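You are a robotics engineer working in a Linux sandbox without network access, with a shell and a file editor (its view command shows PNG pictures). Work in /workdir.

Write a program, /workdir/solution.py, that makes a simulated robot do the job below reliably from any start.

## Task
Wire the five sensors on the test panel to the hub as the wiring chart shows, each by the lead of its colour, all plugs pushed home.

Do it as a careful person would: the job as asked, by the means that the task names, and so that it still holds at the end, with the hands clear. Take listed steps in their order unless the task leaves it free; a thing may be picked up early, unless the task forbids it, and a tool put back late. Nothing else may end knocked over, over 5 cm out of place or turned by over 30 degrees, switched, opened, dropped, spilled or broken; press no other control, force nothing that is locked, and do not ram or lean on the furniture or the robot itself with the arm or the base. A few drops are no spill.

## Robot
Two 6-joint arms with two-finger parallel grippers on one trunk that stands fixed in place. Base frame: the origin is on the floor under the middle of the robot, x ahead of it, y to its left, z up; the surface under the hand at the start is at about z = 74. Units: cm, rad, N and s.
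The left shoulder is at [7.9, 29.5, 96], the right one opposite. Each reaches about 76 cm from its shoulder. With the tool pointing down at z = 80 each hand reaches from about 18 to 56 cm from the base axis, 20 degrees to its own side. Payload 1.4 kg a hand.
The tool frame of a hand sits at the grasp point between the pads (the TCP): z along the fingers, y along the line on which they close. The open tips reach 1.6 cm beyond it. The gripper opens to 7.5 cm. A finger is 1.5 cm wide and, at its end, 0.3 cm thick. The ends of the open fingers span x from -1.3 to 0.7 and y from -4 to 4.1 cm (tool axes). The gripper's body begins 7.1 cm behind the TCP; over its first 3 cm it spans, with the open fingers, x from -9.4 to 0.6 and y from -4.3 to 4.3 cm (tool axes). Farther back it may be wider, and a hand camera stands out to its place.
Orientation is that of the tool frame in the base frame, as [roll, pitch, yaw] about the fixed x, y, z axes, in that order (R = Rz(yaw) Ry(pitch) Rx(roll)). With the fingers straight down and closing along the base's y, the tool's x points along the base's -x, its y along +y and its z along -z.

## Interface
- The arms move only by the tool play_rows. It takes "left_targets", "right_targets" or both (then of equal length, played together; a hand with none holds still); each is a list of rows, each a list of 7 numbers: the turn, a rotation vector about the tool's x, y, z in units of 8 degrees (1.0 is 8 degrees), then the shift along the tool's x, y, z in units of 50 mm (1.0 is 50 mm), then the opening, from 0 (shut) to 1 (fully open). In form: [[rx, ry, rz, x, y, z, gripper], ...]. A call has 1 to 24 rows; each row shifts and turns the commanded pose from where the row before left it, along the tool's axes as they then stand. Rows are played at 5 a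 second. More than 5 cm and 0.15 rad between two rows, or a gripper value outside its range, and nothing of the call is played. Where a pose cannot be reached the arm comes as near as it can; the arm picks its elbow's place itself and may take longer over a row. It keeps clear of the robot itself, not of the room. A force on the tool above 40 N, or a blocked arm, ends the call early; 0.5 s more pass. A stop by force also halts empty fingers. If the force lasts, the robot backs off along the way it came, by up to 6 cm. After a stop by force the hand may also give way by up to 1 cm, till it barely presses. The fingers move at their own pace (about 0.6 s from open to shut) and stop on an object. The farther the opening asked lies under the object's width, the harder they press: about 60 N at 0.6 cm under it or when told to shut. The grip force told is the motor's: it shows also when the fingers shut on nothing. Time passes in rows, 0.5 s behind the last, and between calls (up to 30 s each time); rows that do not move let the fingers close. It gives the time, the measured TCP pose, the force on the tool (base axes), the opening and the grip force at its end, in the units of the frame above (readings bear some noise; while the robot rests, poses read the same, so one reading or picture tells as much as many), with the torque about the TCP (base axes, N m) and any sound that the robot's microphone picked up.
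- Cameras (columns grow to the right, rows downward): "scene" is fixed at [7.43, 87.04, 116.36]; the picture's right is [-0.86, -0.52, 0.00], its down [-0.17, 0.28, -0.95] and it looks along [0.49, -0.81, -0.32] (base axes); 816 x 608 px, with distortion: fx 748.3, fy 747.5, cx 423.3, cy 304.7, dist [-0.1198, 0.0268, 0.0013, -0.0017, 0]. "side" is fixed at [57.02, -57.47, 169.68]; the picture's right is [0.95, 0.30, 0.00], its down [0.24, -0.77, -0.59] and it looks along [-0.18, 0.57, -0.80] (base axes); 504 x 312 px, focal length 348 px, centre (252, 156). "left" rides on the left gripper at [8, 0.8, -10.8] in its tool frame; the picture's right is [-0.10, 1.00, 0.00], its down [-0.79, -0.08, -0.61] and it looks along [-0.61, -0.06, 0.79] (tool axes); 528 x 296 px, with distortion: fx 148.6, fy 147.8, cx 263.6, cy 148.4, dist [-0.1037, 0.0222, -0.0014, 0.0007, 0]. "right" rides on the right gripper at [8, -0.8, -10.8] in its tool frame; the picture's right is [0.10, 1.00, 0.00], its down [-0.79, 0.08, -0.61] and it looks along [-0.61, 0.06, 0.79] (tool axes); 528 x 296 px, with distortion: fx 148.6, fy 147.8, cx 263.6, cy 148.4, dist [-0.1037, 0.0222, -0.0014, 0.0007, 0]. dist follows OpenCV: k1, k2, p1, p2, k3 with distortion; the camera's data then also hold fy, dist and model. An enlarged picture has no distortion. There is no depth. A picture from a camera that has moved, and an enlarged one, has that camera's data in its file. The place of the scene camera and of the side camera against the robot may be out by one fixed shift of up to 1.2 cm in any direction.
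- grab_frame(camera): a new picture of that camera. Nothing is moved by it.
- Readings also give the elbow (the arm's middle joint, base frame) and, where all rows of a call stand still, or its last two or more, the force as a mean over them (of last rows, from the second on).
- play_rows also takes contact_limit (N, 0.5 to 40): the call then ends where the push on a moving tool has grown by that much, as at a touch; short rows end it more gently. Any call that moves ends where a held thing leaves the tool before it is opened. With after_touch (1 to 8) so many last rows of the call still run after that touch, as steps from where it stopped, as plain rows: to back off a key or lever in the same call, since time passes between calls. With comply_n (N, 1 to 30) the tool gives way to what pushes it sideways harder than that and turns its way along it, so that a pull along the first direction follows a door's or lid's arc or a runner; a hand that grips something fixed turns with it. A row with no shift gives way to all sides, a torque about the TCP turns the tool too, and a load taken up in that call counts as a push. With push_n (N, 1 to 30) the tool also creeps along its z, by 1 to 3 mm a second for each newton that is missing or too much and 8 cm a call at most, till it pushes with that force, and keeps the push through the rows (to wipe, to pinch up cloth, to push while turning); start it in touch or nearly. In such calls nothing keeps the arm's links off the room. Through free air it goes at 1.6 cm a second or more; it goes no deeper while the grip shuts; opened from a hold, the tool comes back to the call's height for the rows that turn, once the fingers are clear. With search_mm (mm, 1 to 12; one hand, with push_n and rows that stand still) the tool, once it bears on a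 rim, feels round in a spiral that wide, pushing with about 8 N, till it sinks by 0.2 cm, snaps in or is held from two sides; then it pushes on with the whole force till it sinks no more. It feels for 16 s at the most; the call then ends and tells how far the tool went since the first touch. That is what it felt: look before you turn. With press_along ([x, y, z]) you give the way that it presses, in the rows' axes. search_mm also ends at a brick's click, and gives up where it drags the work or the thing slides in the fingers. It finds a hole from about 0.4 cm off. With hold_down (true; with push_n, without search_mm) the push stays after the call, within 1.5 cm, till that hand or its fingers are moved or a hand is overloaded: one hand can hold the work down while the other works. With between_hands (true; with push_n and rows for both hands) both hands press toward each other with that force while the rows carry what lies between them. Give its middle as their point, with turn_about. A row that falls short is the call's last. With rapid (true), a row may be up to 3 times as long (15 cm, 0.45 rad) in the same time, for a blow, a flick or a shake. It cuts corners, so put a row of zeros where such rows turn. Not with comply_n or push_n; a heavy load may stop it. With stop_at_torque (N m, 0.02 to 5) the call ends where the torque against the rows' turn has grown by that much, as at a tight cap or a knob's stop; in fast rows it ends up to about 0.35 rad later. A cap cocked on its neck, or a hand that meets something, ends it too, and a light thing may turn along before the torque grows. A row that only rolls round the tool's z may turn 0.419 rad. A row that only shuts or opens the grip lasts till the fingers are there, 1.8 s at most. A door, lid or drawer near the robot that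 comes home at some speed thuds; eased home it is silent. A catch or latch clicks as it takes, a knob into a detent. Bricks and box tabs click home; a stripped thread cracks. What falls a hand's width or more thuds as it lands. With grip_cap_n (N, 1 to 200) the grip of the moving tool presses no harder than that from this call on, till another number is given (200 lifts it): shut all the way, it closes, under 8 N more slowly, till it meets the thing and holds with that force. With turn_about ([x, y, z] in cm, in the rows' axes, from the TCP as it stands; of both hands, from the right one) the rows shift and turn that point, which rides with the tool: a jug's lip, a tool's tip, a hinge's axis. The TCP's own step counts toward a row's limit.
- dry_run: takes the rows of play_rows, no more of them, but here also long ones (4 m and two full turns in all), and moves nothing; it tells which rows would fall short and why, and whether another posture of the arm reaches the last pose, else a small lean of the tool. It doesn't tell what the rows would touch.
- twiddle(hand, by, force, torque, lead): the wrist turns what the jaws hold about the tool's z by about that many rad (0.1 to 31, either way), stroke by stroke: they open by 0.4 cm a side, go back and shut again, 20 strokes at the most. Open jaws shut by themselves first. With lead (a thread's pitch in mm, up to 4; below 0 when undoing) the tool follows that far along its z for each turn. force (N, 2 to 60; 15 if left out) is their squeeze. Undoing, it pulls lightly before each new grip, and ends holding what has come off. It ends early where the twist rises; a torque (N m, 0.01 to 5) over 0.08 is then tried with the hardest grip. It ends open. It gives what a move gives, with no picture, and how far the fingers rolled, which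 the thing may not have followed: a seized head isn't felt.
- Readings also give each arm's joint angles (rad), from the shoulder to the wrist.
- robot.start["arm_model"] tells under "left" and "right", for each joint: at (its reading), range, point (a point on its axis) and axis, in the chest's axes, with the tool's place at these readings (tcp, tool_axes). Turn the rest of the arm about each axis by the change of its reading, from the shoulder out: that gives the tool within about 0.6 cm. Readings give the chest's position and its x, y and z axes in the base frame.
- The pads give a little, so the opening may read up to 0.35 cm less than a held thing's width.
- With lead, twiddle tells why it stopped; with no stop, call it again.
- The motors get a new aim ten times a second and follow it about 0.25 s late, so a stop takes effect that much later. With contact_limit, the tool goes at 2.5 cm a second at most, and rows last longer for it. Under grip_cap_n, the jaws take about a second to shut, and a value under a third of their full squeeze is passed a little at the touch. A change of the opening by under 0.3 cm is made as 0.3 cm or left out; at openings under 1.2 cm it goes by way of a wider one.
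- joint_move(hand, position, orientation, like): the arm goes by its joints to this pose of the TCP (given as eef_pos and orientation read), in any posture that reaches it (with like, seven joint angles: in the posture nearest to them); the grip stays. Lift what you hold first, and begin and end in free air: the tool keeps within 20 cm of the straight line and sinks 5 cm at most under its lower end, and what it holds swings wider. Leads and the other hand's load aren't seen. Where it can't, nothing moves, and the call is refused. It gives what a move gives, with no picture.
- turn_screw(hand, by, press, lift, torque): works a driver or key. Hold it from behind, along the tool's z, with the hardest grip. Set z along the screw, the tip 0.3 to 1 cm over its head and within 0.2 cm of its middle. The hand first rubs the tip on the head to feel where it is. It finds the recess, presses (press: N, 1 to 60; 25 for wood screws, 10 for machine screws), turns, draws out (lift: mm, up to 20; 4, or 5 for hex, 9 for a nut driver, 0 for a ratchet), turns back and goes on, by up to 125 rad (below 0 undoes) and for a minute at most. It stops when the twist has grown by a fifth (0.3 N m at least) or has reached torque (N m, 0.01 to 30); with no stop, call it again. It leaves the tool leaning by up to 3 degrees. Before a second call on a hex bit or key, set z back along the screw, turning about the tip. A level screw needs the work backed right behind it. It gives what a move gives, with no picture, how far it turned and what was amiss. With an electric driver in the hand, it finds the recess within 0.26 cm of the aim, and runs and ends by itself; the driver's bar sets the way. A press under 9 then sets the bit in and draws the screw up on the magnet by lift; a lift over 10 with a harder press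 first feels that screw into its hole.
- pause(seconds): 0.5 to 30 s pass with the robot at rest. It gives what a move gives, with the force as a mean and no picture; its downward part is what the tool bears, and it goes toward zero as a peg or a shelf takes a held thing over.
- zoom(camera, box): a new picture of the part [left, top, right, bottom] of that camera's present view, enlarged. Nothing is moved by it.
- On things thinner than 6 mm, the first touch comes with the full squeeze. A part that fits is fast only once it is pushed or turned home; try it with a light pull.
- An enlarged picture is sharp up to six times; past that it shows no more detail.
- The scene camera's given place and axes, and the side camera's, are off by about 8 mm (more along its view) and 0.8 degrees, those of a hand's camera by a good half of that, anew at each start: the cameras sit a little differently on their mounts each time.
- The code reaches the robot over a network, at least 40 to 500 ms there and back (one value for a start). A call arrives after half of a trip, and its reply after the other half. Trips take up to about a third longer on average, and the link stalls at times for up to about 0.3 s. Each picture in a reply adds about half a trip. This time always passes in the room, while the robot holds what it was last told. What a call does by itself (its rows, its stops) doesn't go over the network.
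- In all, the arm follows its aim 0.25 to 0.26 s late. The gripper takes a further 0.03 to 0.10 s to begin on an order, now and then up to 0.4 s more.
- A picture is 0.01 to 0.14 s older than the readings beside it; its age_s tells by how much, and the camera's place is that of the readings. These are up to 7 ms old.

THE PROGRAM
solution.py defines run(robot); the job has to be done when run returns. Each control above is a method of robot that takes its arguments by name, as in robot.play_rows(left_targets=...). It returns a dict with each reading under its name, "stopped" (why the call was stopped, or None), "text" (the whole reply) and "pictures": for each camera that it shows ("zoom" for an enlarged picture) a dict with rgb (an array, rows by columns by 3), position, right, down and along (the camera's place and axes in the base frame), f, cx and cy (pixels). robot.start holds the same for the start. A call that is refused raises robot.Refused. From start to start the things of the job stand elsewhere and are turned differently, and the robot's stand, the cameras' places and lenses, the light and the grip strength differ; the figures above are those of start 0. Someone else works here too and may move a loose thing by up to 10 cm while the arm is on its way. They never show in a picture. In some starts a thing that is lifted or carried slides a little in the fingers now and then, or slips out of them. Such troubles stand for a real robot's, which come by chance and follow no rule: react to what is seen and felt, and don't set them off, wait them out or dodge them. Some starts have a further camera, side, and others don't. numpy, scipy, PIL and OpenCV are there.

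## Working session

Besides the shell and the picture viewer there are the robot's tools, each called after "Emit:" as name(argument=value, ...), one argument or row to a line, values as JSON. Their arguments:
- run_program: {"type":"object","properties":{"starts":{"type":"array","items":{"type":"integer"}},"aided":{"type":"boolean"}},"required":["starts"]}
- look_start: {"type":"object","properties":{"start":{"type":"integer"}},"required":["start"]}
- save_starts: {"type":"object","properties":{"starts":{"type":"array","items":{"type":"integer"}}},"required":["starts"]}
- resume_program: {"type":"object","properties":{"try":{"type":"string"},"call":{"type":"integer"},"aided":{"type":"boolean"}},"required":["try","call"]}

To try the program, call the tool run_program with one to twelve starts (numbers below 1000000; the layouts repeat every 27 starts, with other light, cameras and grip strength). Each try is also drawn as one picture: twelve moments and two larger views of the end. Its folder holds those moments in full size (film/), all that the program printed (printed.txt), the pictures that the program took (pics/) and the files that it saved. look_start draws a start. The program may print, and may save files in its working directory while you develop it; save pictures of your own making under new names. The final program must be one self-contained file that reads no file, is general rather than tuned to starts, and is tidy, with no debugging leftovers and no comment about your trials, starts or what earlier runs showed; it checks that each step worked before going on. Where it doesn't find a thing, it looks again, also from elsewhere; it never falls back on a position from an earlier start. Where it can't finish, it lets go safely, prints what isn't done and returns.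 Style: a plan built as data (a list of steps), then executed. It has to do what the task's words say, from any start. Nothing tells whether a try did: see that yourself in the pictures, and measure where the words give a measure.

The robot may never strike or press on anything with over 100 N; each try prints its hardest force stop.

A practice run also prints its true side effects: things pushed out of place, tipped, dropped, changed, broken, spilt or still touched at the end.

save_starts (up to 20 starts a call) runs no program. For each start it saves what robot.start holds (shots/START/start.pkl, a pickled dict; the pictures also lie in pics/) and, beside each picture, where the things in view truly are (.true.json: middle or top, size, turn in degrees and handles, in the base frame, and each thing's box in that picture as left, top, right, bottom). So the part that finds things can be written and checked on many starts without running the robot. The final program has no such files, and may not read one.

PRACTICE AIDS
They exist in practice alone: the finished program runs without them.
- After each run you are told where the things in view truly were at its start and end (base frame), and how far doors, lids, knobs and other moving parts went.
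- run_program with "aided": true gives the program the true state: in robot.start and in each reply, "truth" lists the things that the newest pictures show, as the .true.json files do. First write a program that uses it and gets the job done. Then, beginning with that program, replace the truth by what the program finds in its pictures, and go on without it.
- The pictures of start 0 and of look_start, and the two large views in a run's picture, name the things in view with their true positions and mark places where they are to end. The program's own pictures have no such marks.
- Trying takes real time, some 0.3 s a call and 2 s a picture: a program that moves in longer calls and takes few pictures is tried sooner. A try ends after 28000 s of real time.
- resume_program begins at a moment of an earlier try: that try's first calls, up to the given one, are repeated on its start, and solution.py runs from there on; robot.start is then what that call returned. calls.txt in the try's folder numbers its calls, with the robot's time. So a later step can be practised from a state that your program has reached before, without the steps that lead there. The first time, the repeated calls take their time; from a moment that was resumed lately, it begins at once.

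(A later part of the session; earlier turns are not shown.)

Emit:
run_program(
  starts=[457,484,437,448,454,456,458,432,433,434,435,436],
)

```text
start 457: the program ran to its end; ended at 635 s after 462 calls; force stops 0; side effects: none; picture: runs/032_start457/film.png
truly, at the start (base frame, cm): yellow lead middle [32.2, -5.0, 74.5]; yellow plug middle [42.4, -4.4, 74.8], turned -102.0 degrees; yellow plug middle [42.2, -9.6, 74.7], turned -101.0 degrees; orange lead middle [40.3, -31.0, 74.3]; orange plug middle [50.3, -34.7, 74.7], turned -126.0 degrees; orange plug middle [47.1, -39.3, 74.7], turned -126.0 degrees; green lead middle [55.2, 19.7, 74.5]; green plug middle [64.9, 19.3, 74.7], turned -95.0 degrees; green plug middle [64.4, 13.7, 74.7], turned -95.0 degrees; purple lead middle [30.9, 2.4, 74.5]; purple plug middle [39.0, 9.7, 74.7], turned -62.0 degrees; purple plug middle [40.9, 4.6, 74.7], turned -61.0 degrees; black lead middle [30.6, -14.2, 74.3]; black plug middle [41.1, -16.0, 74.7], turned -115.0 degrees; black plug middle [38.8, -21.1, 74.7], turned -115.0 degrees
truly, at the end (base frame, cm): yellow lead middle [39.2, 8.0, 76.8]; yellow plug middle [47.6, 1.3, 78.0], turned -90.0 degrees; yellow plug middle [47.6, 15.5, 78.0], turned -90.0 degrees; orange lead middle [38.9, 0.0, 76.7]; orange plug middle [47.6, 10.5, 78.0], turned -89.0 degrees; orange plug middle [47.6, -10.1, 78.0], turned -90.0 degrees; green lead middle [40.0, -5.3, 77.8]; green plug middle [47.6, -15.5, 78.0], turned -90.0 degrees; green plug middle [47.7, 5.1, 78.0], turned -90.0 degrees; purple lead middle [39.3, -11.7, 76.8]; purple plug middle [47.5, -20.5, 78.0], turned -90.0 degrees; purple plug middle [47.6, -2.5, 78.0], turned -90.0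 degrees; black lead middle [38.7, -16.0, 76.5]; black plug middle [47.6, -6.3, 78.0], turned -89.0 degrees; black plug middle [47.6, -25.5, 78.0], turned -90.0 degrees

start 484: the program ran to its end; ended at 728 s after 483 calls; force stops 0; side effects: none; picture: runs/032_start484/film.png
truly, at the start (base frame, cm): yellow lead middle [32.2, -5.0, 74.5]; yellow plug middle [42.4, -4.4, 74.8], turned -102.0 degrees; yellow plug middle [42.2, -9.6, 74.7], turned -101.0 degrees; orange lead middle [40.3, -31.0, 74.3]; orange plug middle [50.3, -34.7, 74.7], turned -126.0 degrees; orange plug middle [47.1, -39.3, 74.7], turned -126.0 degrees; green lead middle [55.2, 19.7, 74.5]; green plug middle [64.9, 19.3, 74.7], turned -95.0 degrees; green plug middle [64.4, 13.7, 74.7], turned -95.0 degrees; purple lead middle [30.9, 2.4, 74.5]; purple plug middle [39.0, 9.7, 74.7], turned -62.0 degrees; purple plug middle [40.9, 4.6, 74.7], turned -61.0 degrees; black lead middle [30.6, -14.2, 74.3]; black plug middle [41.1, -16.0, 74.7], turned -115.0 degrees; black plug middle [38.8, -21.1, 74.7], turned -115.0 degrees; wiring chart middle [73.6, -13.7, 87.3], turned -88.0 degrees
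truly, at the end (base frame, cm): yellow lead middle [39.3, 8.0, 76.7]; yellow plug middle [47.6, 1.3, 78.0], turned -90.0 degrees; yellow plug middle [47.7, 15.5, 78.0], turned -90.0 degrees; orange lead middle [39.0, 0.0, 76.5]; orange plug middle [47.6, 10.5, 78.0], turned -90.0 degrees; orange plug middle [47.6, -10.1, 78.0], turned -90.0 degrees; green lead middle [40.0, -5.3, 77.6]; green plug middle [47.6, -15.5, 78.0], turned -90.0 degrees; green plug middle [47.6, 5.1, 78.0], turned -89.0 degrees; purple lead middle [39.3, -11.7, 77.2]; purple plug middle [47.7, -2.5, 78.0], turned 90.0 degrees; purple plug middle [47.6, -20.5, 78.0], turned 90.0 degrees; black lead middle [38.7, -15.9, 76.4]; black plug middle [47.6, -6.3, 78.0], turned -90.0 degrees; black plug middle [47.6, -25.5, 78.0], turned -90.0 degrees

start 437: the program ran to its end; ended at 762 s after 505 calls; force stops 0; side effects: none; picture: runs/032_start437/film.png
truly, at the start (base frame, cm): yellow lead middle [34.5, -7.4, 74.5]; yellow plug middle [43.3, -2.4, 74.7], turned -75.0 degrees; yellow plug middle [44.8, -4.9, 74.8], turned -65.0 degrees; orange lead middle [42.3, -27.6, 74.3]; orange plug middle [52.8, -29.7, 74.7], turned -116.0 degrees; orange plug middle [50.3, -34.7, 74.7], turned -116.0 degrees; green lead middle [35.3, 24.6, 74.3]; green plug middle [45.9, 23.4, 74.7], turned -111.0 degrees; green plug middle [43.8, 18.2, 74.7], turned -111.0 degrees; purple lead middle [41.5, 2.0, 74.3]; purple plug middle [51.3, 5.2, 74.7], turned -80.0 degrees; purple plug middle [52.3, -0.3, 74.7], turned -80.0 degrees; black lead middle [35.8, -9.3, 74.5]; black plug middle [46.1, -11.9, 74.7], turned -120.0 degrees; black plug middle [43.4, -16.8, 74.7], turned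 -118.0 degrees
truly, at the end (base frame, cm): yellow lead middle [44.3, 8.1, 76.7]; yellow plug middle [52.6, 1.3, 78.0], turned -90.0 degrees; yellow plug middle [52.6, 15.5, 78.0], turned -90.0 degrees; orange lead middle [44.0, 0.0, 76.6]; orange plug middle [52.6, 10.5, 78.0], turned -90.0 degrees; orange plug middle [52.6, -10.1, 78.0], turned -91.0 degrees; green lead middle [44.8, -5.2, 77.6]; green plug middle [52.6, -15.5, 78.1], turned -90.0 degrees; green plug middle [52.6, 5.1, 78.0], turned -90.0 degrees; purple lead middle [47.1, -12.5, 77.2]; purple plug middle [52.6, -20.5, 78.1], turned 88.0 degrees; purple plug middle [52.6, -2.5, 78.0], turned 91.0 degrees; black lead middle [43.6, -15.9, 76.5]; black plug middle [52.6, -6.3, 78.0], turned -90.0 degrees; black plug middle [52.6, -25.5, 78.0], turned -91.0 degrees

start 448: the program ran to its end; ended at 678 s after 430 calls; force stops 0; side effects: none; picture: runs/032_start448/film.png
truly, at the start (base frame, cm): yellow lead middle [36.3, -14.0, 74.3]; yellow plug middle [46.8, -11.9, 74.7], turned -93.0 degrees; yellow plug middle [46.4, -17.5, 74.7], turned -93.0 degrees; orange lead middle [52.0, -46.9, 74.3]; orange plug middle [62.5, -45.2, 74.7], turned -96.0 degrees; orange plug middle [61.9, -50.8, 74.7], turned -96.0 degrees; green lead middle [36.9, 16.2, 74.3]; green plug middle [47.5, 17.5, 74.7], turned -98.0 degrees; green plug middle [46.7, 12.0, 74.7], turned -98.0 degrees; purple lead middle [40.3, 7.2, 74.3]; purple plug middle [50.6, 4.5, 74.7], turned -120.0 degrees; purple plug middle [47.9, -0.3, 74.7], turned -120.0 degrees; black lead middle [33.2, -27.8, 74.3]; black plug middle [43.1, -24.0, 74.7], turned -84.0 degrees; black plug middle [43.7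, -29.6, 74.7], turned -84.0 degrees
truly, at the end (base frame, cm): yellow lead middle [44.2, -2.0, 76.8]; yellow plug middle [52.6, -8.7, 78.0], turned -91.0 degrees; yellow plug middle [52.6, 5.5, 78.0], turned -90.0 degrees; orange lead middle [44.0, -10.0, 76.5]; orange plug middle [52.6, 0.5, 78.0], turned -90.0 degrees; orange plug middle [52.6, -20.1, 78.0], turned -90.0 degrees; green lead middle [44.8, -15.2, 77.4]; green plug middle [52.6, -25.5, 78.0], turned -90.0 degrees; green plug middle [52.6, -4.9, 78.0], turned -90.0 degrees; purple lead middle [44.5, -21.6, 76.8]; purple plug middle [52.6, -30.5, 78.0], turned -90.0 degrees; purple plug middle [52.6, -12.5, 78.0], turned -90.0 degrees; black lead middle [43.7, -26.0, 76.4]; black plug middle [52.6, -16.3, 78.0], turned -89.0 degrees; black plug middle [52.6, -35.5, 78.0], turned -90.0 degrees

start 454: the program ran to its end; ended at 866 s after 548 calls; force stops 0; side effects: none; picture: runs/032_start454/film.png
truly, at the start (base frame, cm): yellow lead middle [34.9, -9.9, 74.3]; yellow plug middle [45.3, -12.0, 74.7], turned -116.0 degrees; yellow plug middle [42.9, -17.0, 74.7], turned -116.0 degrees; orange lead middle [31.4, -37.8, 74.3]; orange plug middle [41.3, -33.8, 74.7], turned -83.0 degrees; orange plug middle [42.0, -39.3, 74.7], turned -83.0 degrees; green lead middle [54.4, 17.5, 74.3]; green plug middle [64.3, 21.3, 74.7], turned -84.0 degrees; green plug middle [64.9, 15.7, 74.7], turned -84.0 degrees; purple lead middle [35.3, -0.8, 74.3]; purple plug middle [44.5, 4.7, 74.7], turned -74.0 degrees; purple plug middle [46.0, -0.6, 74.7], turned -74.0 degrees; black lead middle [33.6, -22.9, 74.3]; black plug middle [44.1, -21.3, 74.7], turned -97.0 degrees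; black plug middle [43.5, -26.9, 74.7], turned -97.0 degrees
truly, at the end (base frame, cm): yellow lead middle [39.3, -2.0, 76.7]; yellow plug middle [47.6, -8.7, 78.0], turned -90.0 degrees; yellow plug middle [47.6, 5.5, 78.0], turned -89.0 degrees; orange lead middle [39.1, -10.1, 76.4]; orange plug middle [47.6, 0.5, 78.0], turned -90.0 degrees; orange plug middle [47.6, -20.1, 78.0], turned -86.0 degrees; green lead middle [39.7, -15.1, 77.6]; green plug middle [47.6, -25.5, 78.0], turned -90.0 degrees; green plug middle [47.6, -4.9, 78.0], turned -89.0 degrees; purple lead middle [39.6, -21.6, 76.7]; purple plug middle [47.6, -30.5, 78.0], turned -90.0 degrees; purple plug middle [47.6, -12.5, 78.0], turned -90.0 degrees; black lead middle [38.6, -26.1, 76.6]; black plug middle [47.6, -16.3, 78.0], turned -90.0 degrees; black plug middle [47.6, -35.5, 78.0], turned -90.0 degrees
plug_in purple D 1 - the purple plug did not snap into D

start 456: the program ran to its end; ended at 684 s after 433 calls; force stops 0; side effects: none; picture: runs/032_start456/film.png
truly, at the start (base frame, cm): yellow lead middle [30.2, -11.5, 74.3]; yellow plug middle [39.6, -6.3, 74.7], turned -76.0 degrees; yellow plug middle [40.9, -11.8, 74.7], turned -76.0 degrees; orange lead middle [45.3, -49.2, 74.3]; orange plug middle [53.2, -42.0, 74.7], turned -63.0 degrees; orange plug middle [55.8, -47.0, 74.7], turned -63.0 degrees; green lead middle [42.9, 27.1, 74.3]; green plug middle [53.2, 24.1, 74.7], turned -121.0 degrees; green plug middle [50.3, 19.3, 74.7], turned -121.0 degrees; purple lead middle [29.4, 1.6, 74.3]; purple plug middle [39.2, 5.8, 74.7], turned -82.0 degrees; purple plug middle [39.9, 0.2, 74.7], turned -82.0 degrees; black lead middle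 [33.3, -25.2, 74.3]; black plug middle [43.4, -21.7, 74.7], turned -86.0 degrees; black plug middle [43.8, -27.3, 74.7], turned -86.0 degrees
truly, at the end (base frame, cm): yellow lead middle [39.2, 3.0, 76.7]; yellow plug middle [47.6, -3.7, 78.0], turned -89.0 degrees; yellow plug middle [47.7, 10.5, 78.0], turned -90.0 degrees; orange lead middle [39.0, -5.0, 76.4]; orange plug middle [47.6, 5.5, 78.0], turned -90.0 degrees; orange plug middle [47.6, -15.1, 78.0], turned -90.0 degrees; green lead middle [39.7, -10.2, 77.4]; green plug middle [47.6, -20.5, 78.0], turned -90.0 degrees; green plug middle [47.6, 0.1, 78.0], turned -89.0 degrees; purple lead middle [39.5, -16.7, 76.8]; purple plug middle [47.6, -25.5, 78.0], turned -90.0 degrees; purple plug middle [47.6, -7.5, 78.0], turned -89.0 degrees; black lead middle [38.7, -21.0, 76.4]; black plug middle [47.6, -11.3, 78.0], turned -89.0 degrees; black plug middle [47.6, -30.5, 78.0], turned -90.0 degrees

start 458: the program ran to its end; ended at 831 s after 462 calls; force stops 0; side effects: none; picture: runs/032_start458/film.png
truly, at the start (base frame, cm): yellow lead middle [34.3, -13.9, 74.5]; yellow plug middle [42.6, -6.7, 74.7], turned -63.0 degrees; yellow plug middle [44.5, -11.9, 74.8], turned -62.0 degrees; orange lead middle [38.4, -38.6, 74.3]; orange plug middle [49.0, -37.4, 74.7], turned -99.0 degrees; orange plug middle [48.2, -42.9, 74.7], turned -99.0 degrees; green lead middle [51.4, 29.7, 74.3]; green plug middle [61.9, 28.1, 74.7], turned -114.0 degrees; green plug middle [59.7, 23.0, 74.7], turned -114.0 degrees; purple lead middle [41.3, 3.5, 74.3]; purple plug middle [51.4, 7.0, 74.7], turned -86.0 degrees; purple plug middle [51.8, 1.4, 74.7], turned -86.0 degrees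; black lead middle [35.6, -16.0, 74.3]; black plug middle [46.4, -16.6, 74.7], turned -108.0 degrees; black plug middle [44.3, -21.8, 74.7], turned -107.0 degrees
truly, at the end (base frame, cm): yellow lead middle [44.2, 3.0, 76.7]; yellow plug middle [52.6, -3.7, 78.0], turned -90.0 degrees; yellow plug middle [52.6, 10.5, 78.0], turned -90.0 degrees; orange lead middle [44.0, -5.0, 76.5]; orange plug middle [52.6, 5.5, 78.0], turned -90.0 degrees; orange plug middle [52.6, -15.1, 78.0], turned -90.0 degrees; green lead middle [44.7, -10.1, 77.5]; green plug middle [52.6, -20.5, 78.0], turned -90.0 degrees; green plug middle [52.6, 0.1, 78.0], turned -89.0 degrees; purple lead middle [44.5, -16.6, 76.8]; purple plug middle [52.6, -25.5, 78.0], turned -91.0 degrees; purple plug middle [52.6, -7.5, 78.0], turned -90.0 degrees; black lead middle [43.6, -20.9, 76.6]; black plug middle [52.6, -11.3, 78.0], turned -91.0 degrees; black plug middle [52.6, -30.5, 78.0], turned -91.0 degrees

start 432: the program ran to its end; ended at 837 s after 470 calls; force stops 0; side effects: none; picture: runs/032_start432/film.png
truly, at the start (base frame, cm): yellow lead middle [30.1, 8.0, 74.3]; yellow plug middle [40.3, 4.8, 74.7], turned -122.0 degrees; yellow plug middle [37.2, 0.1, 74.7], turned -123.0 degrees; orange lead middle [36.6, -28.4, 74.3]; orange plug middle [47.0, -26.0, 74.7], turned -92.0 degrees; orange plug middle [46.8, -31.6, 74.7], turned -92.0 degrees; green lead middle [55.1, 32.4, 74.3]; green plug middle [62.8, 39.2, 74.7], turned -57.0 degrees; green plug middle [65.8, 34.5, 74.7], turned -57.0 degrees; purple lead middle [29.8, 20.1, 74.6]; purple plug middle [39.2, 21.0, 74.9], turned 103.0 degrees; purple plug middle [38.9, 15.3, 74.7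], turned 56.0 degrees; black lead middle [30.8, -5.2, 74.3]; black plug middle [41.4, -6.6, 74.7], turned -113.0 degrees; black plug middle [39.2, -11.8, 74.7], turned -113.0 degrees
truly, at the end (base frame, cm): yellow lead middle [39.2, 18.0, 76.8]; yellow plug middle [47.6, 11.3, 78.1], turned -90.0 degrees; yellow plug middle [47.6, 25.5, 78.0], turned -90.0 degrees; orange lead middle [39.0, 10.0, 76.6]; orange plug middle [47.6, 20.5, 78.0], turned -90.0 degrees; orange plug middle [47.6, -0.1, 78.0], turned -90.0 degrees; green lead middle [39.8, 4.8, 77.7]; green plug middle [47.6, -5.5, 78.0], turned -90.0 degrees; green plug middle [47.6, 15.1, 78.0], turned -90.0 degrees; purple lead middle [41.9, -2.1, 77.2]; purple plug middle [47.6, -10.5, 78.0], turned 90.0 degrees; purple plug middle [47.6, 7.5, 78.0], turned 90.0 degrees; black lead middle [38.7, -6.0, 76.4]; black plug middle [47.6, 3.7, 78.0], turned -90.0 degrees; black plug middle [47.6, -15.5, 78.0], turned -90.0 degrees

start 433: the program ran to its end; ended at 792 s after 426 calls; force stops 0; side effects: none; picture: runs/032_start433/film.png
truly, at the start (base frame, cm): yellow lead middle [36.5, -4.3, 74.3]; yellow plug middle [47.0, -2.7, 74.7], turned -97.0 degrees; yellow plug middle [46.4, -8.3, 74.7], turned -97.0 degrees; orange lead middle [41.2, -35.9, 74.3]; orange plug middle [51.6, -33.3, 74.7], turned -91.0 degrees; orange plug middle [51.5, -38.9, 74.7], turned -91.0 degrees; green lead middle [34.9, 25.4, 74.3]; green plug middle [45.5, 26.7, 74.7], turned -98.0 degrees; green plug middle [44.7, 21.1, 74.7], turned -98.0 degrees; purple lead middle [36.2, 9.4, 74.3]; purple plug middle [46.7, 7.6, 74.7], turned -115.0 degrees; purple plug middle [44.4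, 2.5, 74.7], turned -115.0 degrees; black lead middle [29.7, -19.6, 74.3]; black plug middle [37.4, -12.2, 74.7], turned -61.0 degrees; black plug middle [40.1, -17.1, 74.7], turned -61.0 degrees
truly, at the end (base frame, cm): yellow lead middle [39.3, 8.0, 76.8]; yellow plug middle [47.6, 1.3, 78.0], turned -90.0 degrees; yellow plug middle [47.6, 15.5, 78.0], turned -90.0 degrees; orange lead middle [39.0, 0.0, 76.5]; orange plug middle [47.6, 10.5, 78.0], turned -90.0 degrees; orange plug middle [47.6, -10.1, 78.0], turned -90.0 degrees; green lead middle [39.8, -5.2, 77.4]; green plug middle [47.6, -15.5, 78.0], turned -90.0 degrees; green plug middle [47.6, 5.1, 78.0], turned -90.0 degrees; purple lead middle [39.5, -11.6, 76.8]; purple plug middle [47.6, -20.5, 78.0], turned -90.0 degrees; purple plug middle [47.6, -2.5, 78.0], turned -90.0 degrees; black lead middle [38.7, -16.0, 76.4]; black plug middle [47.6, -6.3, 78.0], turned -90.0 degrees; black plug middle [47.6, -25.5, 78.0], turned -91.0 degrees

start 434: the program ran to its end; ended at 622 s after 477 calls; force stops 0; side effects: none; picture: runs/032_start434/film.png
truly, at the start (base frame, cm): yellow lead middle [35.7, 4.5, 74.3]; yellow plug middle [46.3, 3.4, 74.7], turned -111.0 degrees; yellow plug middle [44.3, -1.9, 74.7], turned -111.0 degrees; orange lead middle [39.5, -32.7, 74.3]; orange plug middle [49.9, -30.2, 74.7], turned -92.0 degrees; orange plug middle [49.8, -35.8, 74.7], turned -92.0 degrees; green lead middle [38.5, 37.5, 74.3]; green plug middle [48.9, 35.0, 74.7], turned -118.0 degrees; green plug middle [46.2, 30.1, 74.7], turned -118.0 degrees; purple lead middle [32.8, 20.9, 74.3]; purple plug middle [43.0, 17.9, 74.7], turned -121.0 degrees; purple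 plug middle [40.1, 13.1, 74.7], turned -121.0 degrees; black lead middle [27.4, -13.6, 74.3]; black plug middle [35.8, -7.1, 74.7], turned -68.0 degrees; black plug middle [38.0, -12.3, 74.7], turned -68.0 degrees
truly, at the end (base frame, cm): yellow lead middle [39.3, 13.1, 76.7]; yellow plug middle [47.6, 6.3, 78.0], turned -91.0 degrees; yellow plug middle [47.6, 20.5, 78.0], turned -90.0 degrees; orange lead middle [39.1, 5.0, 76.4]; orange plug middle [47.6, 15.5, 78.0], turned -90.0 degrees; orange plug middle [47.6, -5.1, 78.0], turned -90.0 degrees; green lead middle [39.8, -0.2, 77.3]; green plug middle [47.6, -10.5, 78.0], turned -90.0 degrees; green plug middle [47.6, 10.1, 78.0], turned -90.0 degrees; purple lead middle [39.5, -6.7, 76.8]; purple plug middle [47.6, -15.5, 78.0], turned -90.0 degrees; purple plug middle [47.6, 2.5, 78.0], turned -90.0 degrees; black lead middle [38.7, -11.0, 76.4]; black plug middle [47.6, -1.3, 78.0], turned -90.0 degrees; black plug middle [47.6, -20.5, 78.0], turned -90.0 degrees
calibrate left - the left camera does not show its fingertips clearly

start 435: the program ran to its end; ended at 615 s after 448 calls; force stops 0; side effects: none; picture: runs/032_start435/film.png
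truly, at the start (base frame, cm): yellow lead middle [33.6, 5.3, 74.3]; yellow plug middle [43.4, 9.4, 74.7], turned -83.0 degrees; yellow plug middle [44.1, 3.8, 74.7], turned -82.0 degrees; orange lead middle [48.7, -31.0, 74.3]; orange plug middle [55.4, -22.7, 74.7], turned -54.0 degrees; orange plug middle [58.7, -27.2, 74.7], turned -54.0 degrees; green lead middle [41.6, 37.5, 74.3]; green plug middle [51.7, 41.0, 74.7], turned -86.0 degrees; green plug middle [52.1, 35.4, 74.7], turned -86.0 degrees; purple lead middle [40.9, 16.7, 74.3]; purple plug middle [51.6, 16.7, 74.7], turned -105.0 degrees; purple plug middle [50.2, 11.3, 74.7], turned -105.0 degrees; black lead middle [40.5, -15.1, 74.3]; black plug middle [49.1, -8.8, 74.7], turned -69.0 degrees; black plug middle [51.2, -14.0, 74.7], turned -69.0 degrees
truly, at the end (base frame, cm): yellow lead middle [44.3, 18.1, 76.7]; yellow plug middle [52.6, 11.3, 78.0], turned -91.0 degrees; yellow plug middle [52.6, 25.5, 78.0], turned -90.0 degrees; orange lead middle [44.1, 10.0, 76.4]; orange plug middle [52.6, 20.5, 78.0], turned -90.0 degrees; orange plug middle [52.6, -0.1, 78.0], turned -90.0 degrees; green lead middle [44.7, 4.8, 77.3]; green plug middle [52.6, -5.5, 78.0], turned -90.0 degrees; green plug middle [52.6, 15.1, 78.0], turned -90.0 degrees; purple lead middle [44.5, -1.7, 76.7]; purple plug middle [52.6, -10.5, 78.0], turned -90.0 degrees; purple plug middle [52.6, 7.5, 78.0], turned -90.0 degrees; black lead middle [43.7, -6.0, 76.4]; black plug middle [52.6, 3.7, 78.0], turned -90.0 degrees; black plug middle [52.6, -15.5, 78.0], turned -90.0 degrees

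start 436: the program ran to its end; ended at 1121 s after 701 calls; force stops 0; side effects: none; picture: runs/032_start436/film.png
truly, at the start (base frame, cm): yellow lead middle [36.3, -12.5, 74.5]; yellow plug middle [45.9, -8.1, 74.7], turned -79.0 degrees; yellow plug middle [46.9, -13.0, 74.8], turned -80.0 degrees; orange lead middle [35.3, -37.8, 74.3]; orange plug middle [43.4, -30.8, 74.7], turned -64.0 degrees; orange plug middle [45.8, -35.9, 74.7], turned -64.0 degrees; green lead middle [40.3, 21.3, 74.3]; green plug middle [50.6, 18.8, 74.7], turned -119.0 degrees; green plug middle [47.9, 13.9, 74.7], turned -119.0 degrees; purple lead middle [39.9, 4.1, 74.3]; purple plug middle [50.4, 5.6, 74.7], turned -97.0 degrees; purple plug middle [49.7, 0.0, 74.7], turned -97.0 degrees; black lead middle [39.6, -16.1, 74.3]; black plug middle [50.0, -18.8, 74.7], turned -119.0 degrees; black plug middle [47.1, -23.6, 74.7], turned -117.0 degrees
truly, at the end (base frame, cm): yellow lead middle [44.2, 3.0, 76.9]; yellow plug middle [52.6, -3.7, 78.0], turned -90.0 degrees; yellow plug middle [52.6, 10.5, 78.0], turned -90.0 degrees; orange lead middle [46.0, -5.0, 77.0]; orange plug middle [52.6, -15.1, 78.0], turned -91.0 degrees; orange plug middle [52.6, 5.5, 78.0], turned -90.0 degrees; green lead middle [44.5, -10.1, 77.4]; green plug middle [52.6, -20.5, 78.0], turned -90.0 degrees; green plug middle [52.6, 0.1, 78.0], turned -90.0 degrees; purple lead middle [44.5, -16.6, 76.8]; purple plug middle [52.6, -25.5, 78.0], turned -90.0 degrees; purple plug middle [52.6, -7.5, 78.0], turned -89.0 degrees; black lead middle [43.6, -20.9, 76.5]; black plug middle [52.6, -11.3, 78.0], turned -90.0 degrees; black plug middle [52.6, -30.4, 78.0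], turned -92.0 degrees
plug_in orange B 1 - no loose orange plug is to be seen
plug_in orange B 1 - no loose orange plug is to be seen
plug_in orange B 1 - no loose orange plug is to be seen
plug_in orange B 1 - no loose orange plug is to be seen
```

View /workdir/runs/032_start436/film.png

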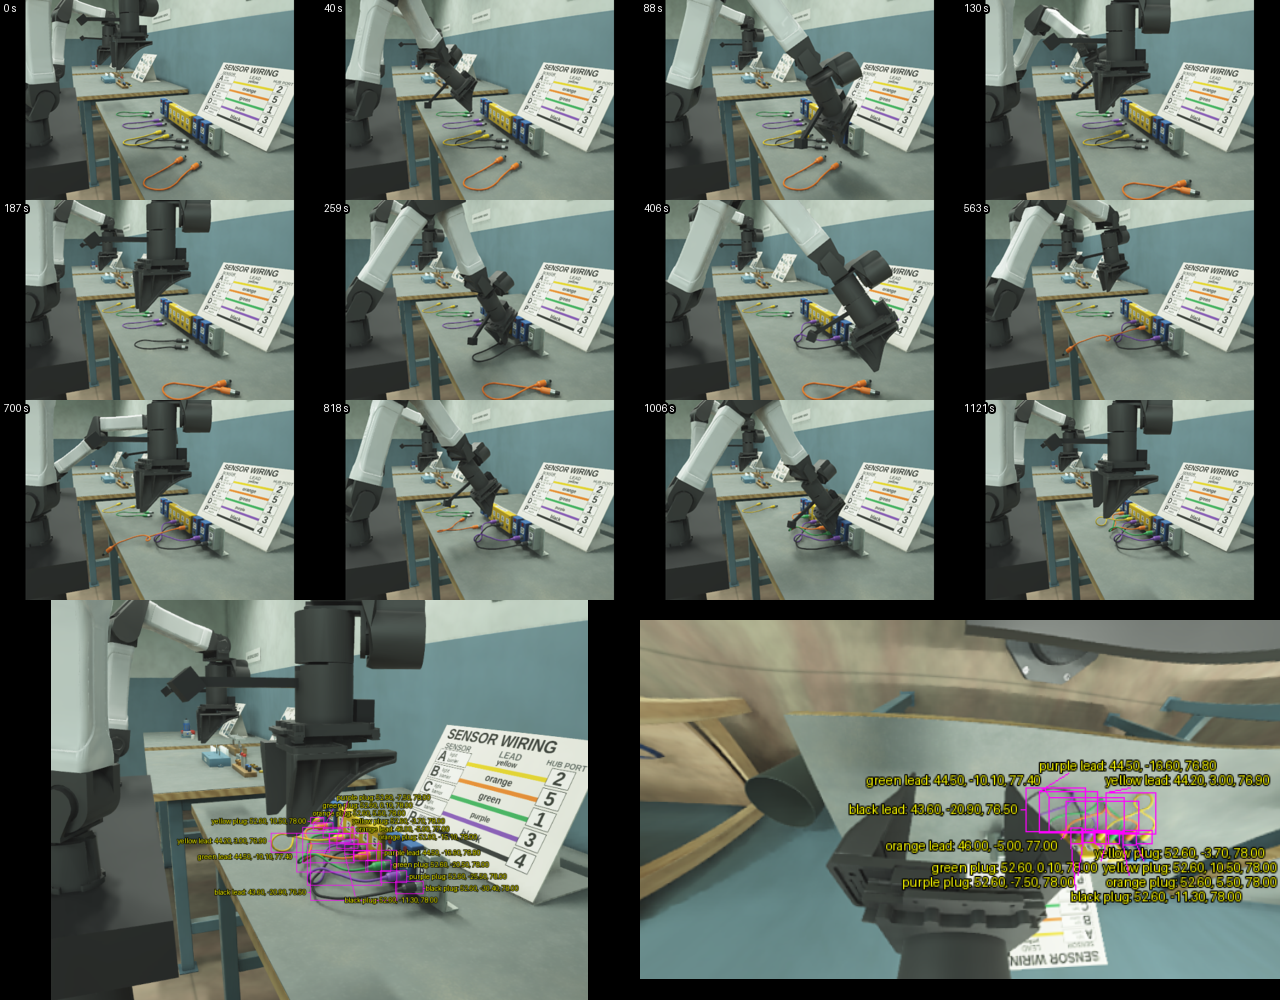

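View /workdir/runs/032_start484/film.png

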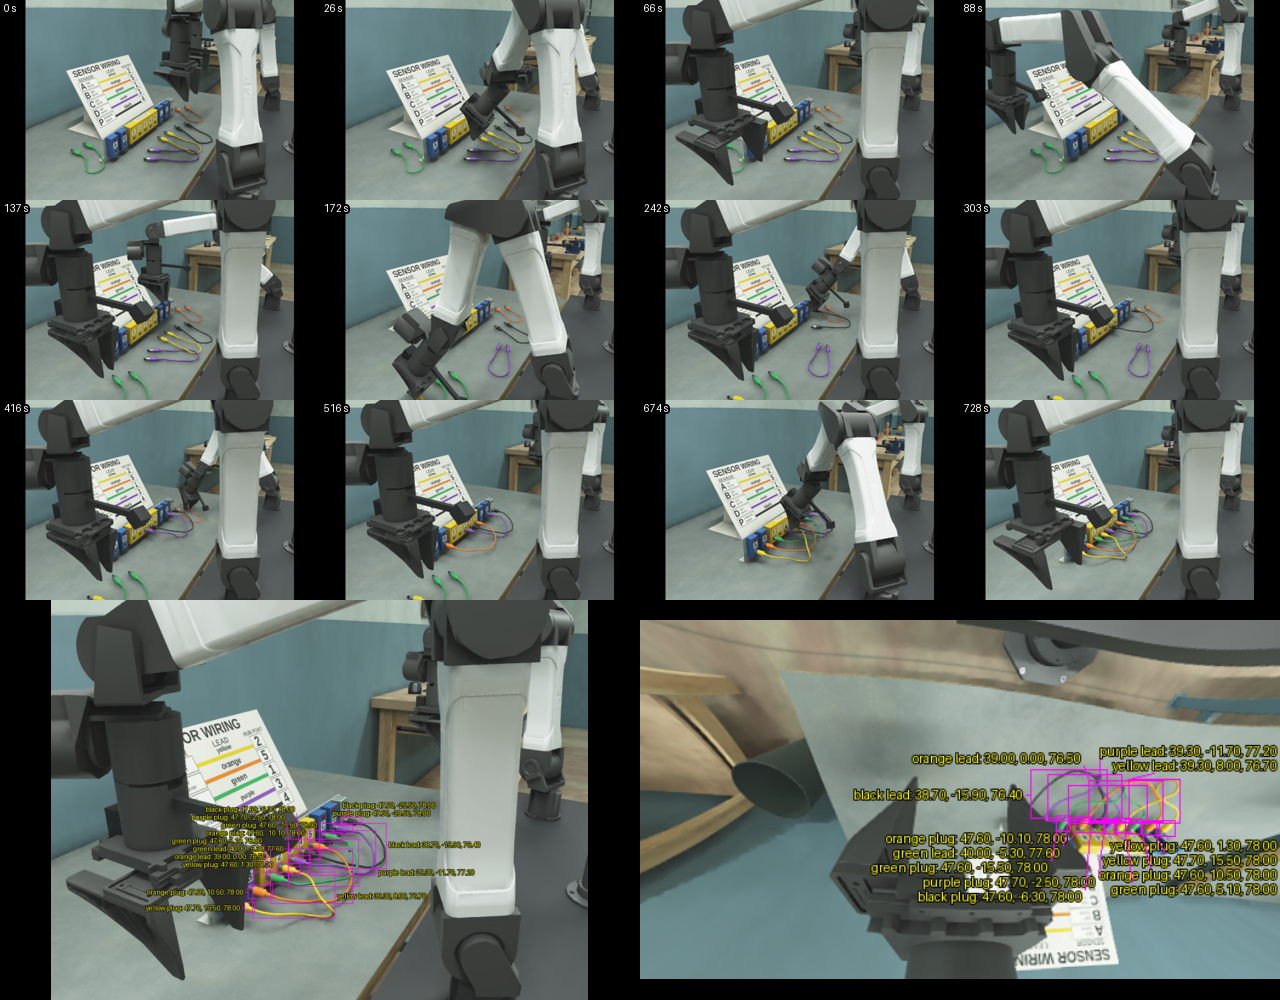

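```bash
cd /workdir && for s in 457 484 437 448 454 456 458 432 433 434 435 436; do echo "== $s"; cat runs/032_start$s/printed.txt; done; ls runs/032_start436; head -c 1500 runs/032_start436/calls.txt
```

```text
== 457
== 484
== 437
== 448
== 454
plug_in purple D 1 - the purple plug did not snap into D
== 456
== 458
== 432
== 433
== 434
calibrate left - the left camera does not show its fingertips clearly
== 435
== 436
plug_in orange B 1 - no loose orange plug is to be seen
plug_in orange B 1 - no loose orange plug is to be seen
plug_in orange B 1 - no loose orange plug is to be seen
plug_in orange B 1 - no loose orange plug is to be seen
calls.txt
film
film.png
pics
printed.txt
solution.py
1 1.9 s play_rows
2 3.2 s play_rows
3 3.5 s zoom
4 5.2 s play_rows
5 5.4 s zoom
6 7.1 s play_rows
7 7.4 s zoom
8 10.2 s play_rows
9 13.4 s play_rows
10 13.6 s zoom
11 16.7 s play_rows
12 17.0 s zoom
13 19.6 s play_rows
14 19.9 s zoom
15 22.3 s play_rows
16 22.5 s zoom
17 24.5 s play_rows
18 25.9 s play_rows
19 26.1 s zoom
20 27.8 s play_rows
21 28.1 s zoom
22 30.0 s play_rows
23 30.3 s zoom
24 34.1 s play_rows
25 37.3 s play_rows
26 37.5 s zoom
27 40.2 s play_rows
28 40.4 s zoom
29 43.0 s play_rows
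30 43.3 s zoom
31 45.7 s play_rows
32 46.0 s zoom
33 49.2 s play_rows
34 53.0 s play_rows
35 53.3 s zoom
36 53.7 s zoom
37 54.2 s zoom
38 58.3 s play_rows
39 61.7 s play_rows
40 62.0 s zoom
41 62.5 s zoom
42 62.9 s zoom
43 63.4 s zoom
44 63.8 s zoom
45 64.2 s zoom
46 64.7 s zoom
47 65.2 s zoom
48 65.6 s zoom
49 69.0 s play_rows
50 72.0 s play_rows
51 72.2 s zoom
52 75.4 s play_rows
53 78.0 s play_rows
54 78.2 s zoom
55 78.6 s zoom
56 79.0 s zoom
57 80.9 s play_rows
58 81.1 s zoom
59 81.6 s zoom
60 82.0 s zoom
61 85.4 s play_rows
62 85.7 s zoom
63 87.6 s play_rows
64 87.8 s zoom
65 88.3 s zoom
66 90.2 s play_rows
67 93.2 s play_rows
68 94.8 s play_rows
69 96.3 s play_rows
70 102.0 s play_rows
71 102.9 s play_rows
72 106.9 s play_rows
73 108.2 s play_rows
74 111.4 s play_rows
75 112.8 s play_rows
76 114.3 s play_rows
77 116.5 s play_rows
78 116.8 s zoom
79 117.2 s zoom
80 117.7 s zoom
81 121.0 s play_rows
82 121.3 s zoom
83 121.7 s zoom
84 122.1 s zoom
85 125.8 s play_rows
86 129.6 s
```

```bash
cd /workdir && ls runs/032_start436/film; ls runs/032_start436/pics | wc -l; ls runs/032_start436/pics | tail -5; sed -n 1,400p src/h_steps.py
```

```text
00_0s.png
01_40s.png
02_88s.png
03_130s.png
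04_187s.png
05_259s.png
06_406s.png
07_563s.png
08_700s.png
09_818s.png
10_1006s.png
11_1121s.png
542
753_zoom.png
755_zoom.json
755_zoom.png
757_zoom.json
757_zoom.png


GRASPS = [grasp_of(rad(tilt), along, rad(yaw)) for along in (0, 1.6, -3, -6)
          for tilt, yaw in ((38, 0), (25, 0), (15, 0), (15, 180), (38, -22), (38, 22), (25, -22), (25, 22))]
TRAIL, MARGIN = 14.0, 4.0
RIGHT_END, ASIDE, LEFT_END = -42.0, 36.0, 45.0
TETHER = 30.0
ROUNDS = 5


def calibrate(bench, side, attempt):
    """Find where a hand truly is, by its own fingertips and by several views of the panel."""
    rig, sign = bench.rig, SIDES[side]
    rig.move(side, stance([34 - 2 * attempt, (34 + 3 * attempt) * sign, rig.table + 16], 0, rad(-10)))
    if not rig.find_fingertips(side) and attempt < 2:
        raise Failed(f"the {side} camera does not show its fingertips clearly")
    bench.travel(side, stance([36 - attempt, (10 - 8 * (attempt % 3)) * sign, rig.table + 18], rad(-20 * sign), rad(45)), 1.5)
    if not rig.sight_panel(rig.look(side, rig.panel[:3, 3], 2), wide=True):
        raise Failed(f"the {side} camera does not find the panel")
    sighted = 0
    for x, y, height, yaw, tilt in ((-13, 0, 11, 0, 45), (-11, 20, 10, -35, 38), (-12, 12, 10, 10, 38)):
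        rig.move(side, stance(bench.at(x, y * sign, height), rad(yaw * sign), rad(tilt)))
        sighted += rig.sight_panel(rig.look(side, rig.panel[:3, 3], 2))
    if sighted < 2:
        raise Failed(f"the {side} camera's views of the panel do not agree")


def read_chart(bench, attempt):
    rig, side = bench.rig, list(SIDES)[attempt % 2]
    sign, shift = SIDES[side], attempt // 2
    bench.travel(side, stance(bench.at(-9 - 2 * shift, (7 - 5 * shift) * sign - 2.5, 27 + 2 * shift), rad(-12 * sign), rad(60)), FULL_OPENING)
    wide = rig.look(side, bench.at(18, -2.5, 12), 1.5)
    white = wide.smooth.min(2) > 0.8 * np.percentile(wide.smooth.min(2), 98)
    parts = ndimage.label(white)[0]
    middle = np.argwhere(parts == np.bincount(parts[white]).argmax()).mean(0)[::-1]
    for zoom in (2.6, 1.9):
        picture = rig.look(side, carry(wide.frame, 40 * wide.rays(middle)), zoom)
        chart, colours = find_chart(picture) or (None, None)
        columns = [read_column(picture, chart, signs) for signs in COLUMNS] if colours else [None]
        if all(columns):
            bench.chart, bench.wiring = chart, dict(zip(colours, zip(*columns)))
            return
    raise Failed("the wiring chart cannot be read")


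def find_leads(bench, attempt):
    found = {colour: [] for colour in COLOURS if bench.loose_ends(colour)}
    for x, y in STATIONS:
        wanted = [colour for colour in found if len(found[colour]) < bench.loose_ends(colour)]
        picture = bench.look_down(bench.at(x - 3 * attempt, y, 0)) if wanted else None
        for colour in wanted if picture else []:
            bench.note(found[colour], bench.sightings(picture, colour))
        if all(found.values()) and (x, y) in STATIONS[4:]:
            break
    for colour in found:
        if not found[colour]:
            raise Failed(f"the {colour} lead is not to be seen")
        bench.remember(colour, found[colour])


def mate_side(bench, sighting):
    """How far to the left of a plug the other end of its lead lies."""
    return sum(carry(inverse(sighting.plug), mate[:3, 3])[1] for mate in bench.others(sighting.plug, [sighting.colour]))


def loose_plugs(bench, colour, attempt, trail=1):
    """The plugs of a lead. First comes the one laid down last, or else the one whose mate will trail on
    its left (trail 1) or its right (-1); in later attempts each in turn."""
    found = sorted(bench.search(colour), key=lambda sighting: -trail * mate_side(bench, sighting))
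    if colour in bench.laid:
        found.sort(key=lambda sighting: np.linalg.norm((sighting.plug - bench.laid[colour])[:2, 3]) > 3)
    return found[::-1] if attempt // 2 % 2 else found


def can_take(bench, side, hand):
    return not has_missed(bench, hand) and bench.is_free(side, hand) and bench.is_free(side, shifted(hand, 7 * UP))


def arms_for(bench, plug, socket):
    """The arms that can take a plug where it lies and push it into a socket; one that is not cramped first."""
    seat = bench.seat(socket) @ GRASP
    sides = [side for side in bench.sides_for(plug[:3, 3] + seat[:3, 3])
             if bench.rig.reaches(side, seat, 0.1) and can_take(bench, side, plug @ GRASP)]
    return sorted(sides, key=lambda side: not all(bench.rig.reaches(side, hand, 0.25) for hand in (seat, plug @ GRASP)))


def covered(sockets):
    """From where to where along the panel the leads in these sockets hang over the table."""
    places = [SOCKETS[socket] for socket in sockets]
    return (min(places), max(places)) if places else (-np.inf, -np.inf)


def is_beyond(bench, colour, plug):
    """Whether a loose lead lies to the right of the wired ones, so that it has to be lifted over them."""
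    return bench.loose_ends(colour) == 2 and bench.place_of(plug)[1] < covered(bench.seated)[0]


def free_spots(bench, colour, start, least, most, yaws=(0, 35, -35, 70, -70), mate=0.0):
    """Poses for a plug on the table between two places along the panel; near and uncrowded ones first."""
    others = [carry(plug, [[x, 0, 0] for x in (3, -2, -7, -12)]) for plug in bench.others(start)]
    tethers = [bench.seat(socket)[:3, 3] for socket in bench.seated if bench.seated[socket] == colour]

    def cost(spot):
        lead = carry(spot, [[3, 0, 0], [-3, 0, 0], [-10, mate / 2, 0], [0, mate, 0]])
        room = min([np.linalg.norm(points[:, None] - lead, axis=2).min() for points in others] + [np.inf])
        strain = sum(max(0, np.linalg.norm(spot[:3, 3] - tether) - 19) for tether in tethers)
        return np.linalg.norm(spot[:3, 3] - start[:3, 3]) + 40 * ramp(room, 7, 1) + 12 * abs(yaw_of(spot)) + 10 * strain

    spots = [bench.lying(x, y, yaw=rad(yaw)) for x in (-8, -11, -14) for y in np.arange(least, most, 2.5) for yaw in yaws]
    return sorted((spot for spot in spots if all(np.linalg.norm(spot[:3, 3] - tether) < TETHER for tether in tethers)), key=cost)


def open_spots(bench, colour, start):
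    """Spots for a plug beside the wired leads; if its mate is wired, also in the gaps between those."""
    def is_bare(spot):
        in_view = bench.overview.inside(bench.overview.project(spot[:3, 3]), 20)
        return in_view and min(free_opening(bench.overview, colour, spot, along) for along in (-1.5, 1)) > 2.5

    right, left = covered(bench.seated)
    if is_beyond(bench, colour, start):
        return free_spots(bench, colour, start, RIGHT_END, right - MARGIN)
    edge = max(left + MARGIN + 1, RIGHT_END)
    beside = free_spots(bench, colour, start, edge, LEFT_END)[:150]
    if bench.loose_ends(colour) == 2:
        return beside
    gaps = list(islice(filter(is_bare, free_spots(bench, colour, start, RIGHT_END, edge)), 100))
    is_under_others = colour != list(bench.seated.values())[-1]
    return gaps + beside if is_under_others else beside + gaps


def relocate(bench, sighting, spots, mate=None, only_clear=False):
    """Move a plug to the first of these spots that some arm and some grasp allow; grasps clear of other leads first.

    With mate, its whole lead is lifted, and the other end is to land that far to the left.
    """
    plug, clear = sighting.plug, [grasp for grasp in GRASPS if opening_for(sighting, grasp)]
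    others = [] if only_clear else [grasp for grasp in GRASPS if not opening_for(sighting, grasp)]
    for grasp, side in product(clear + others, bench.sides_for(plug[:3, 3])):
        if not can_take(bench, side, plug @ grasp):
            continue
        for spot in islice((spot for spot in spots if can_take(bench, side, spot @ grasp)), 8):
            way = low_way(bench, plug, spot) if mate is None else high_way(bench, side, grasp, plug, spot, bench.place_of(spot)[1] + mate)
            if way and not bench.blocked(side, [step @ grasp for step in way]):
                take(bench, side, sighting, grasp)
                follow(bench, way)
                put_down(bench, spot)
                return True
    return False


def move_lead(bench, colour, least, most, attempt):
    """Lift a lead clear of all the others and lay it down between two places along the panel."""
    def lift(sighting, only_clear):
        mate = np.copysign(6, mate_side(bench, sighting))
        spots = free_spots(bench, colour, sighting.plug, least - min(mate, 0), most - max(mate, 0), (0, 20, -20), mate)
        return relocate(bench, sighting, spots, mate, only_clear)

    for _ in range(4):
        found = loose_plugs(bench, colour, attempt)
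        if all(least - 5 < bench.place_of(plug)[1] < most + 3 and not is_behind(bench, plug) for _, plug, _ in found):
            return
        if any(lift(sighting, only_clear) for only_clear in (True, False) for sighting in found):
            del bench.laid[colour]
            continue
        side = bench.sides_for(bench.at(0, least, 0))[0]
        sighting = max(found, key=lambda sighting: SIDES[side] * sighting.plug[1, 3])
        y = bench.place_of(sighting.plug)[1]
        spots = free_spots(bench, colour, sighting.plug, y - 10, y + 10)
        if not relocate(bench, sighting, [spot for spot in spots if bench.rig.reaches(side, spot @ GRASP, 0.3)]):
            break
    raise Failed(f"the {colour} lead cannot be moved")


def way_in(bench, side, sighting, socket):
    """The way of a plug to a socket; its lead is lifted free if its mate would be dragged among the wired ones."""
    colour, plug, mouth, left = *sighting[:2], bench.seat(socket, 4), covered([socket, *bench.seated])[1]
    high = filter(None, (high_way(bench, side, GRASP, plug, mouth, left + room) for room in (11, 9, 7, 4, 0)))
    if is_beyond(bench, colour, plug):
        return next(high, None)
    is_askew = abs(bench.yaw_of(plug)) > rad(50) or (bench.others(plug, [colour]) and mate_side(bench, sighting) < 2)
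    low = low_way(bench, plug, mouth)
    return next(high, low) if bench.seated and bench.loose_ends(colour) == 2 and is_askew else low


def plug_in(bench, colour, socket, trail, attempt):
    """Take a loose plug of a colour, first moving it to where an arm can work with it, and push it into a socket."""
    for moves_left in (3, 2, 1, 0):
        found = loose_plugs(bench, colour, attempt, trail)
        sighting, sides = found[0], arms_for(bench, found[0].plug, socket)
        if not moves_left or (sides and (opening_for(sighting, GRASP) or moves_left < 3)):
            break
        spots = open_spots(bench, colour, sighting.plug)
        handy = [spot for spot in spots if arms_for(bench, spot, socket)]
        spots.sort(key=lambda spot: abs(bench.place_of(spot)[1] - SOCKETS[socket]) + 20 * abs(yaw_of(spot)))
        moves = [(sighting, handy)] if sides else product(found, (handy, spots))
        if not any(relocate(bench, *move, only_clear=bool(sides)) for move in moves):
            break
    for side in sides:
        if way := way_in(bench, side, sighting, socket):
            take(bench, side, sighting, GRASP)
            follow(bench, way)
            push_in(bench, socket)
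            bench.plugs[colour], bench.hints[colour] = [], bench.at(-10, SOCKETS[socket] + trail * TRAIL, 0)
            return
    raise Failed(f"no arm can bring the {colour} plug to {socket}")


def seen_depths(bench):
    """How far the right plug stands out from each socket, seen from above; hidden sockets are left out."""
    rig, colours, depths = bench.rig, bench.wanted, {}
    for tilt, yaw in ((15, 0), (0, 25), (0, -25), (30, 0)):
        waiting = [socket for socket in SOCKETS if depths.get(socket, HOME) >= HOME]
        while waiting:
            y = max(SOCKETS[waiting[0]] - 4, -19)
            goal = stance(bench.at(-5, y, OVER_ALL), rad(yaw), rad(tilt))
            group = [socket for socket in waiting if abs(SOCKETS[socket] - y) < 7]
            waiting = waiting[len(group):]
            for side in [side for side in bench.sides_for(goal[:3, 3]) if bench.is_free(side, goal)][:1]:
                bench.travel(side, goal, FULL_OPENING)
                picture = rig.look(side, bench.at(-1, y, SOCKET_HEIGHT), 3)
                for socket in group if rig.sight_panel(picture) else []:
                    if (depth := bench.depth_in(picture, socket, colours[socket])) is not None:
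                        depths[socket] = min(depth, depths.get(socket, EMPTY))
    return depths


def inspect(bench, attempt):
    """Look which sockets hold their plugs, and which of those are not quite home.

    A plug that has snapped in but is hidden from view still counts, unless a plug was heard to pop out.
    """
    depths = dict.fromkeys(bench.seated, EMPTY if bench.rig.pops else 0.0) | seen_depths(bench)
    for socket, depth in depths.items():
        if depth != EMPTY:
            bench.seated[socket] = bench.wanted[socket]
        elif socket in bench.seated:
            bench.hints[bench.seated.pop(socket)] = bench.at(-8, SOCKETS[socket], 0)
    bench.proud = {socket: depth for socket, depth in depths.items() if HOME <= depth < EMPTY}


def press_again(bench, socket, attempt):
    side = grip_seated(bench, socket)
    press(bench, side, socket, FIRM)
    press_home(bench, side, socket, GRASP)


def unplug(bench, colour, attempt):
    """Pull out the one wired end of a lead, lift the lead free and lay it down in the open."""
    for socket in [socket for socket in bench.wiring[colour] if socket in bench.seated and bench.loose_ends(colour)]:
        side, mouth = grip_seated(bench, socket), bench.seat(socket, 5)
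        bench.load = Load(side, bench.seated.pop(socket), GRASP, bench.rig.gap(side))
        haul(bench, [mouth])
        spots = [spot for spot in open_spots(bench, colour, mouth)[:40] if can_take(bench, side, spot @ GRASP)]
        for spot in spots[:8]:
            if way := high_way(bench, side, GRASP, mouth, spot, bench.place_of(spot)[1] + 6):
                follow(bench, way)
                return put_down(bench, spot)
        lay_down(bench)


def park(bench, attempt):
    bench.travel("left", bench.parking("left"))


def lay_down(bench):
    """Lay what a hand still holds on an open spot."""
    if bench.load:
        side, colour, grasp, _ = bench.load
        here = bench.rig.hand(side) @ inverse(grasp)
        spots = open_spots(bench, colour, here)
        spot = next((spot for spot in spots if can_take(bench, side, spot @ grasp)), bench.lying(-10, bench.place_of(here)[1]))
        haul(bench, low_way(bench, here, spot))
        put_down(bench, spot)


def clear_hands(bench):
    bench.load = None
    for side in SIDES:
        if bench.rig.opening[side] == 0 or bench.place_of(bench.rig.hand(side))[2] < 8:
            let_go(bench, side, max(bench.rig.opening[side], bench.rig.gap(side) + 0.8, 2.4))


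def steps_for(bench, order):
    """The cost in moves of wiring the leads in this order, the steps that make room for it, and the steps that do it.

    A wired lead hangs over the table, so each next lead, and the plug that trails while the first
    is put in, has to lie to the left of those.
    """
    clearing, wiring, cost, sockets = [], [], 0.0, list(bench.seated)
    for colour in order:
        right, left = covered(sockets)
        empty = sorted(set(bench.wiring[colour]) - set(bench.seated), key=SOCKETS.get)
        places = [bench.place_of(plug)[1] for plug in bench.plugs[colour]]
        is_loose, behind = len(empty) == 2 and places, any(is_behind(bench, plug) for plug in bench.plugs[colour])
        if is_loose and np.mean(places) < right + 2:
            cost += 1 + (left - right) / 6
            if max(places) > right - 2 or behind:
                clearing.append((move_lead, colour, right - 21, right - MARGIN - 1))
                cost += 1
        elif is_loose and min(places) < left - MARGIN:
            clearing.append((move_lead, colour, ASIDE, LEFT_END + 6))
            cost += 5 + 10 * sum(step[2] == ASIDE for step in clearing[:-1])
        elif is_loose and (min(places) < left + MARGIN - 1 or behind):
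            least = max(left + MARGIN + 4, np.mean(places) - 8)
            clearing.append((move_lead, colour, least, least + 16))
            cost += 1
        trail = -1 if not sockets and places and max(places) < SOCKETS[empty[0]] + 6.5 else 1
        if trail < 0 or SOCKETS[empty[0]] + TRAIL < left + MARGIN + 2:
            empty.reverse()
            cost += 30 * (SOCKETS[empty[0]] + TRAIL < left + MARGIN)
        cost += 30 * (not sockets and covered(empty)[0] > covered(sum(bench.wiring.values(), ()))[0])
        wiring += [(plug_in, colour, socket, trail) for socket in empty]
        sockets += empty
    return cost, clearing, wiring


def wiring_plan(bench):
    orders = permutations(colour for colour in bench.wiring if bench.loose_ends(colour))
    return min((steps_for(bench, order) for order in orders), key=lambda plan: plan[0])[1:]


def execute(bench, plan, attempts=4):
    """Do the steps of a plan in turn, each again if it fails; returns the steps that are left undone."""
    troubles = (Failed, bench.rig.robot.Refused, ValueError, cv2.error)
    for done, (action, *arguments) in enumerate(plan):
        for attempt in range(attempts):
            try:
                action(bench, *arguments, attempt)
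                break
            except troubles as trouble:
                print(action.__name__, *arguments, "-", trouble)
                with suppress(*troubles):
                    lay_down(bench)
                with suppress(*troubles):
                    clear_hands(bench)
        else:
            return plan[done:]
    return []


def wire(bench):
    """Plan, wire and inspect; what is still amiss then is planned anew."""
    undone = []
    for _ in range(ROUNDS):
        bench.misses.clear()
        execute(bench, [(press_again, socket) for socket in bench.proud] + [(unplug, step[1]) for step in undone[:1]])
        clearing, wiring = wiring_plan(bench)
        if clearing:
            execute(bench, clearing + [(find_leads,)])
            clearing, wiring = wiring_plan(bench)
        undone = execute(bench, clearing + wiring)
        execute(bench, [(inspect,)])
        if len(bench.seated) == len(SOCKETS) and not bench.proud:
            return


def run(robot):
    bench = Bench(robot)
    if not execute(bench, [(calibrate, "left"), (calibrate, "right"), (read_chart,), (find_leads,)], attempts=6):
        wire(bench)
    execute(bench, [(park,)])
    for socket in SOCKETS:
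        if socket not in bench.seated:
            print(f"Not done: socket {socket} is not wired.")
        elif socket in bench.proud:
            print(f"Not done: the plug in socket {socket} is not quite home.")
```

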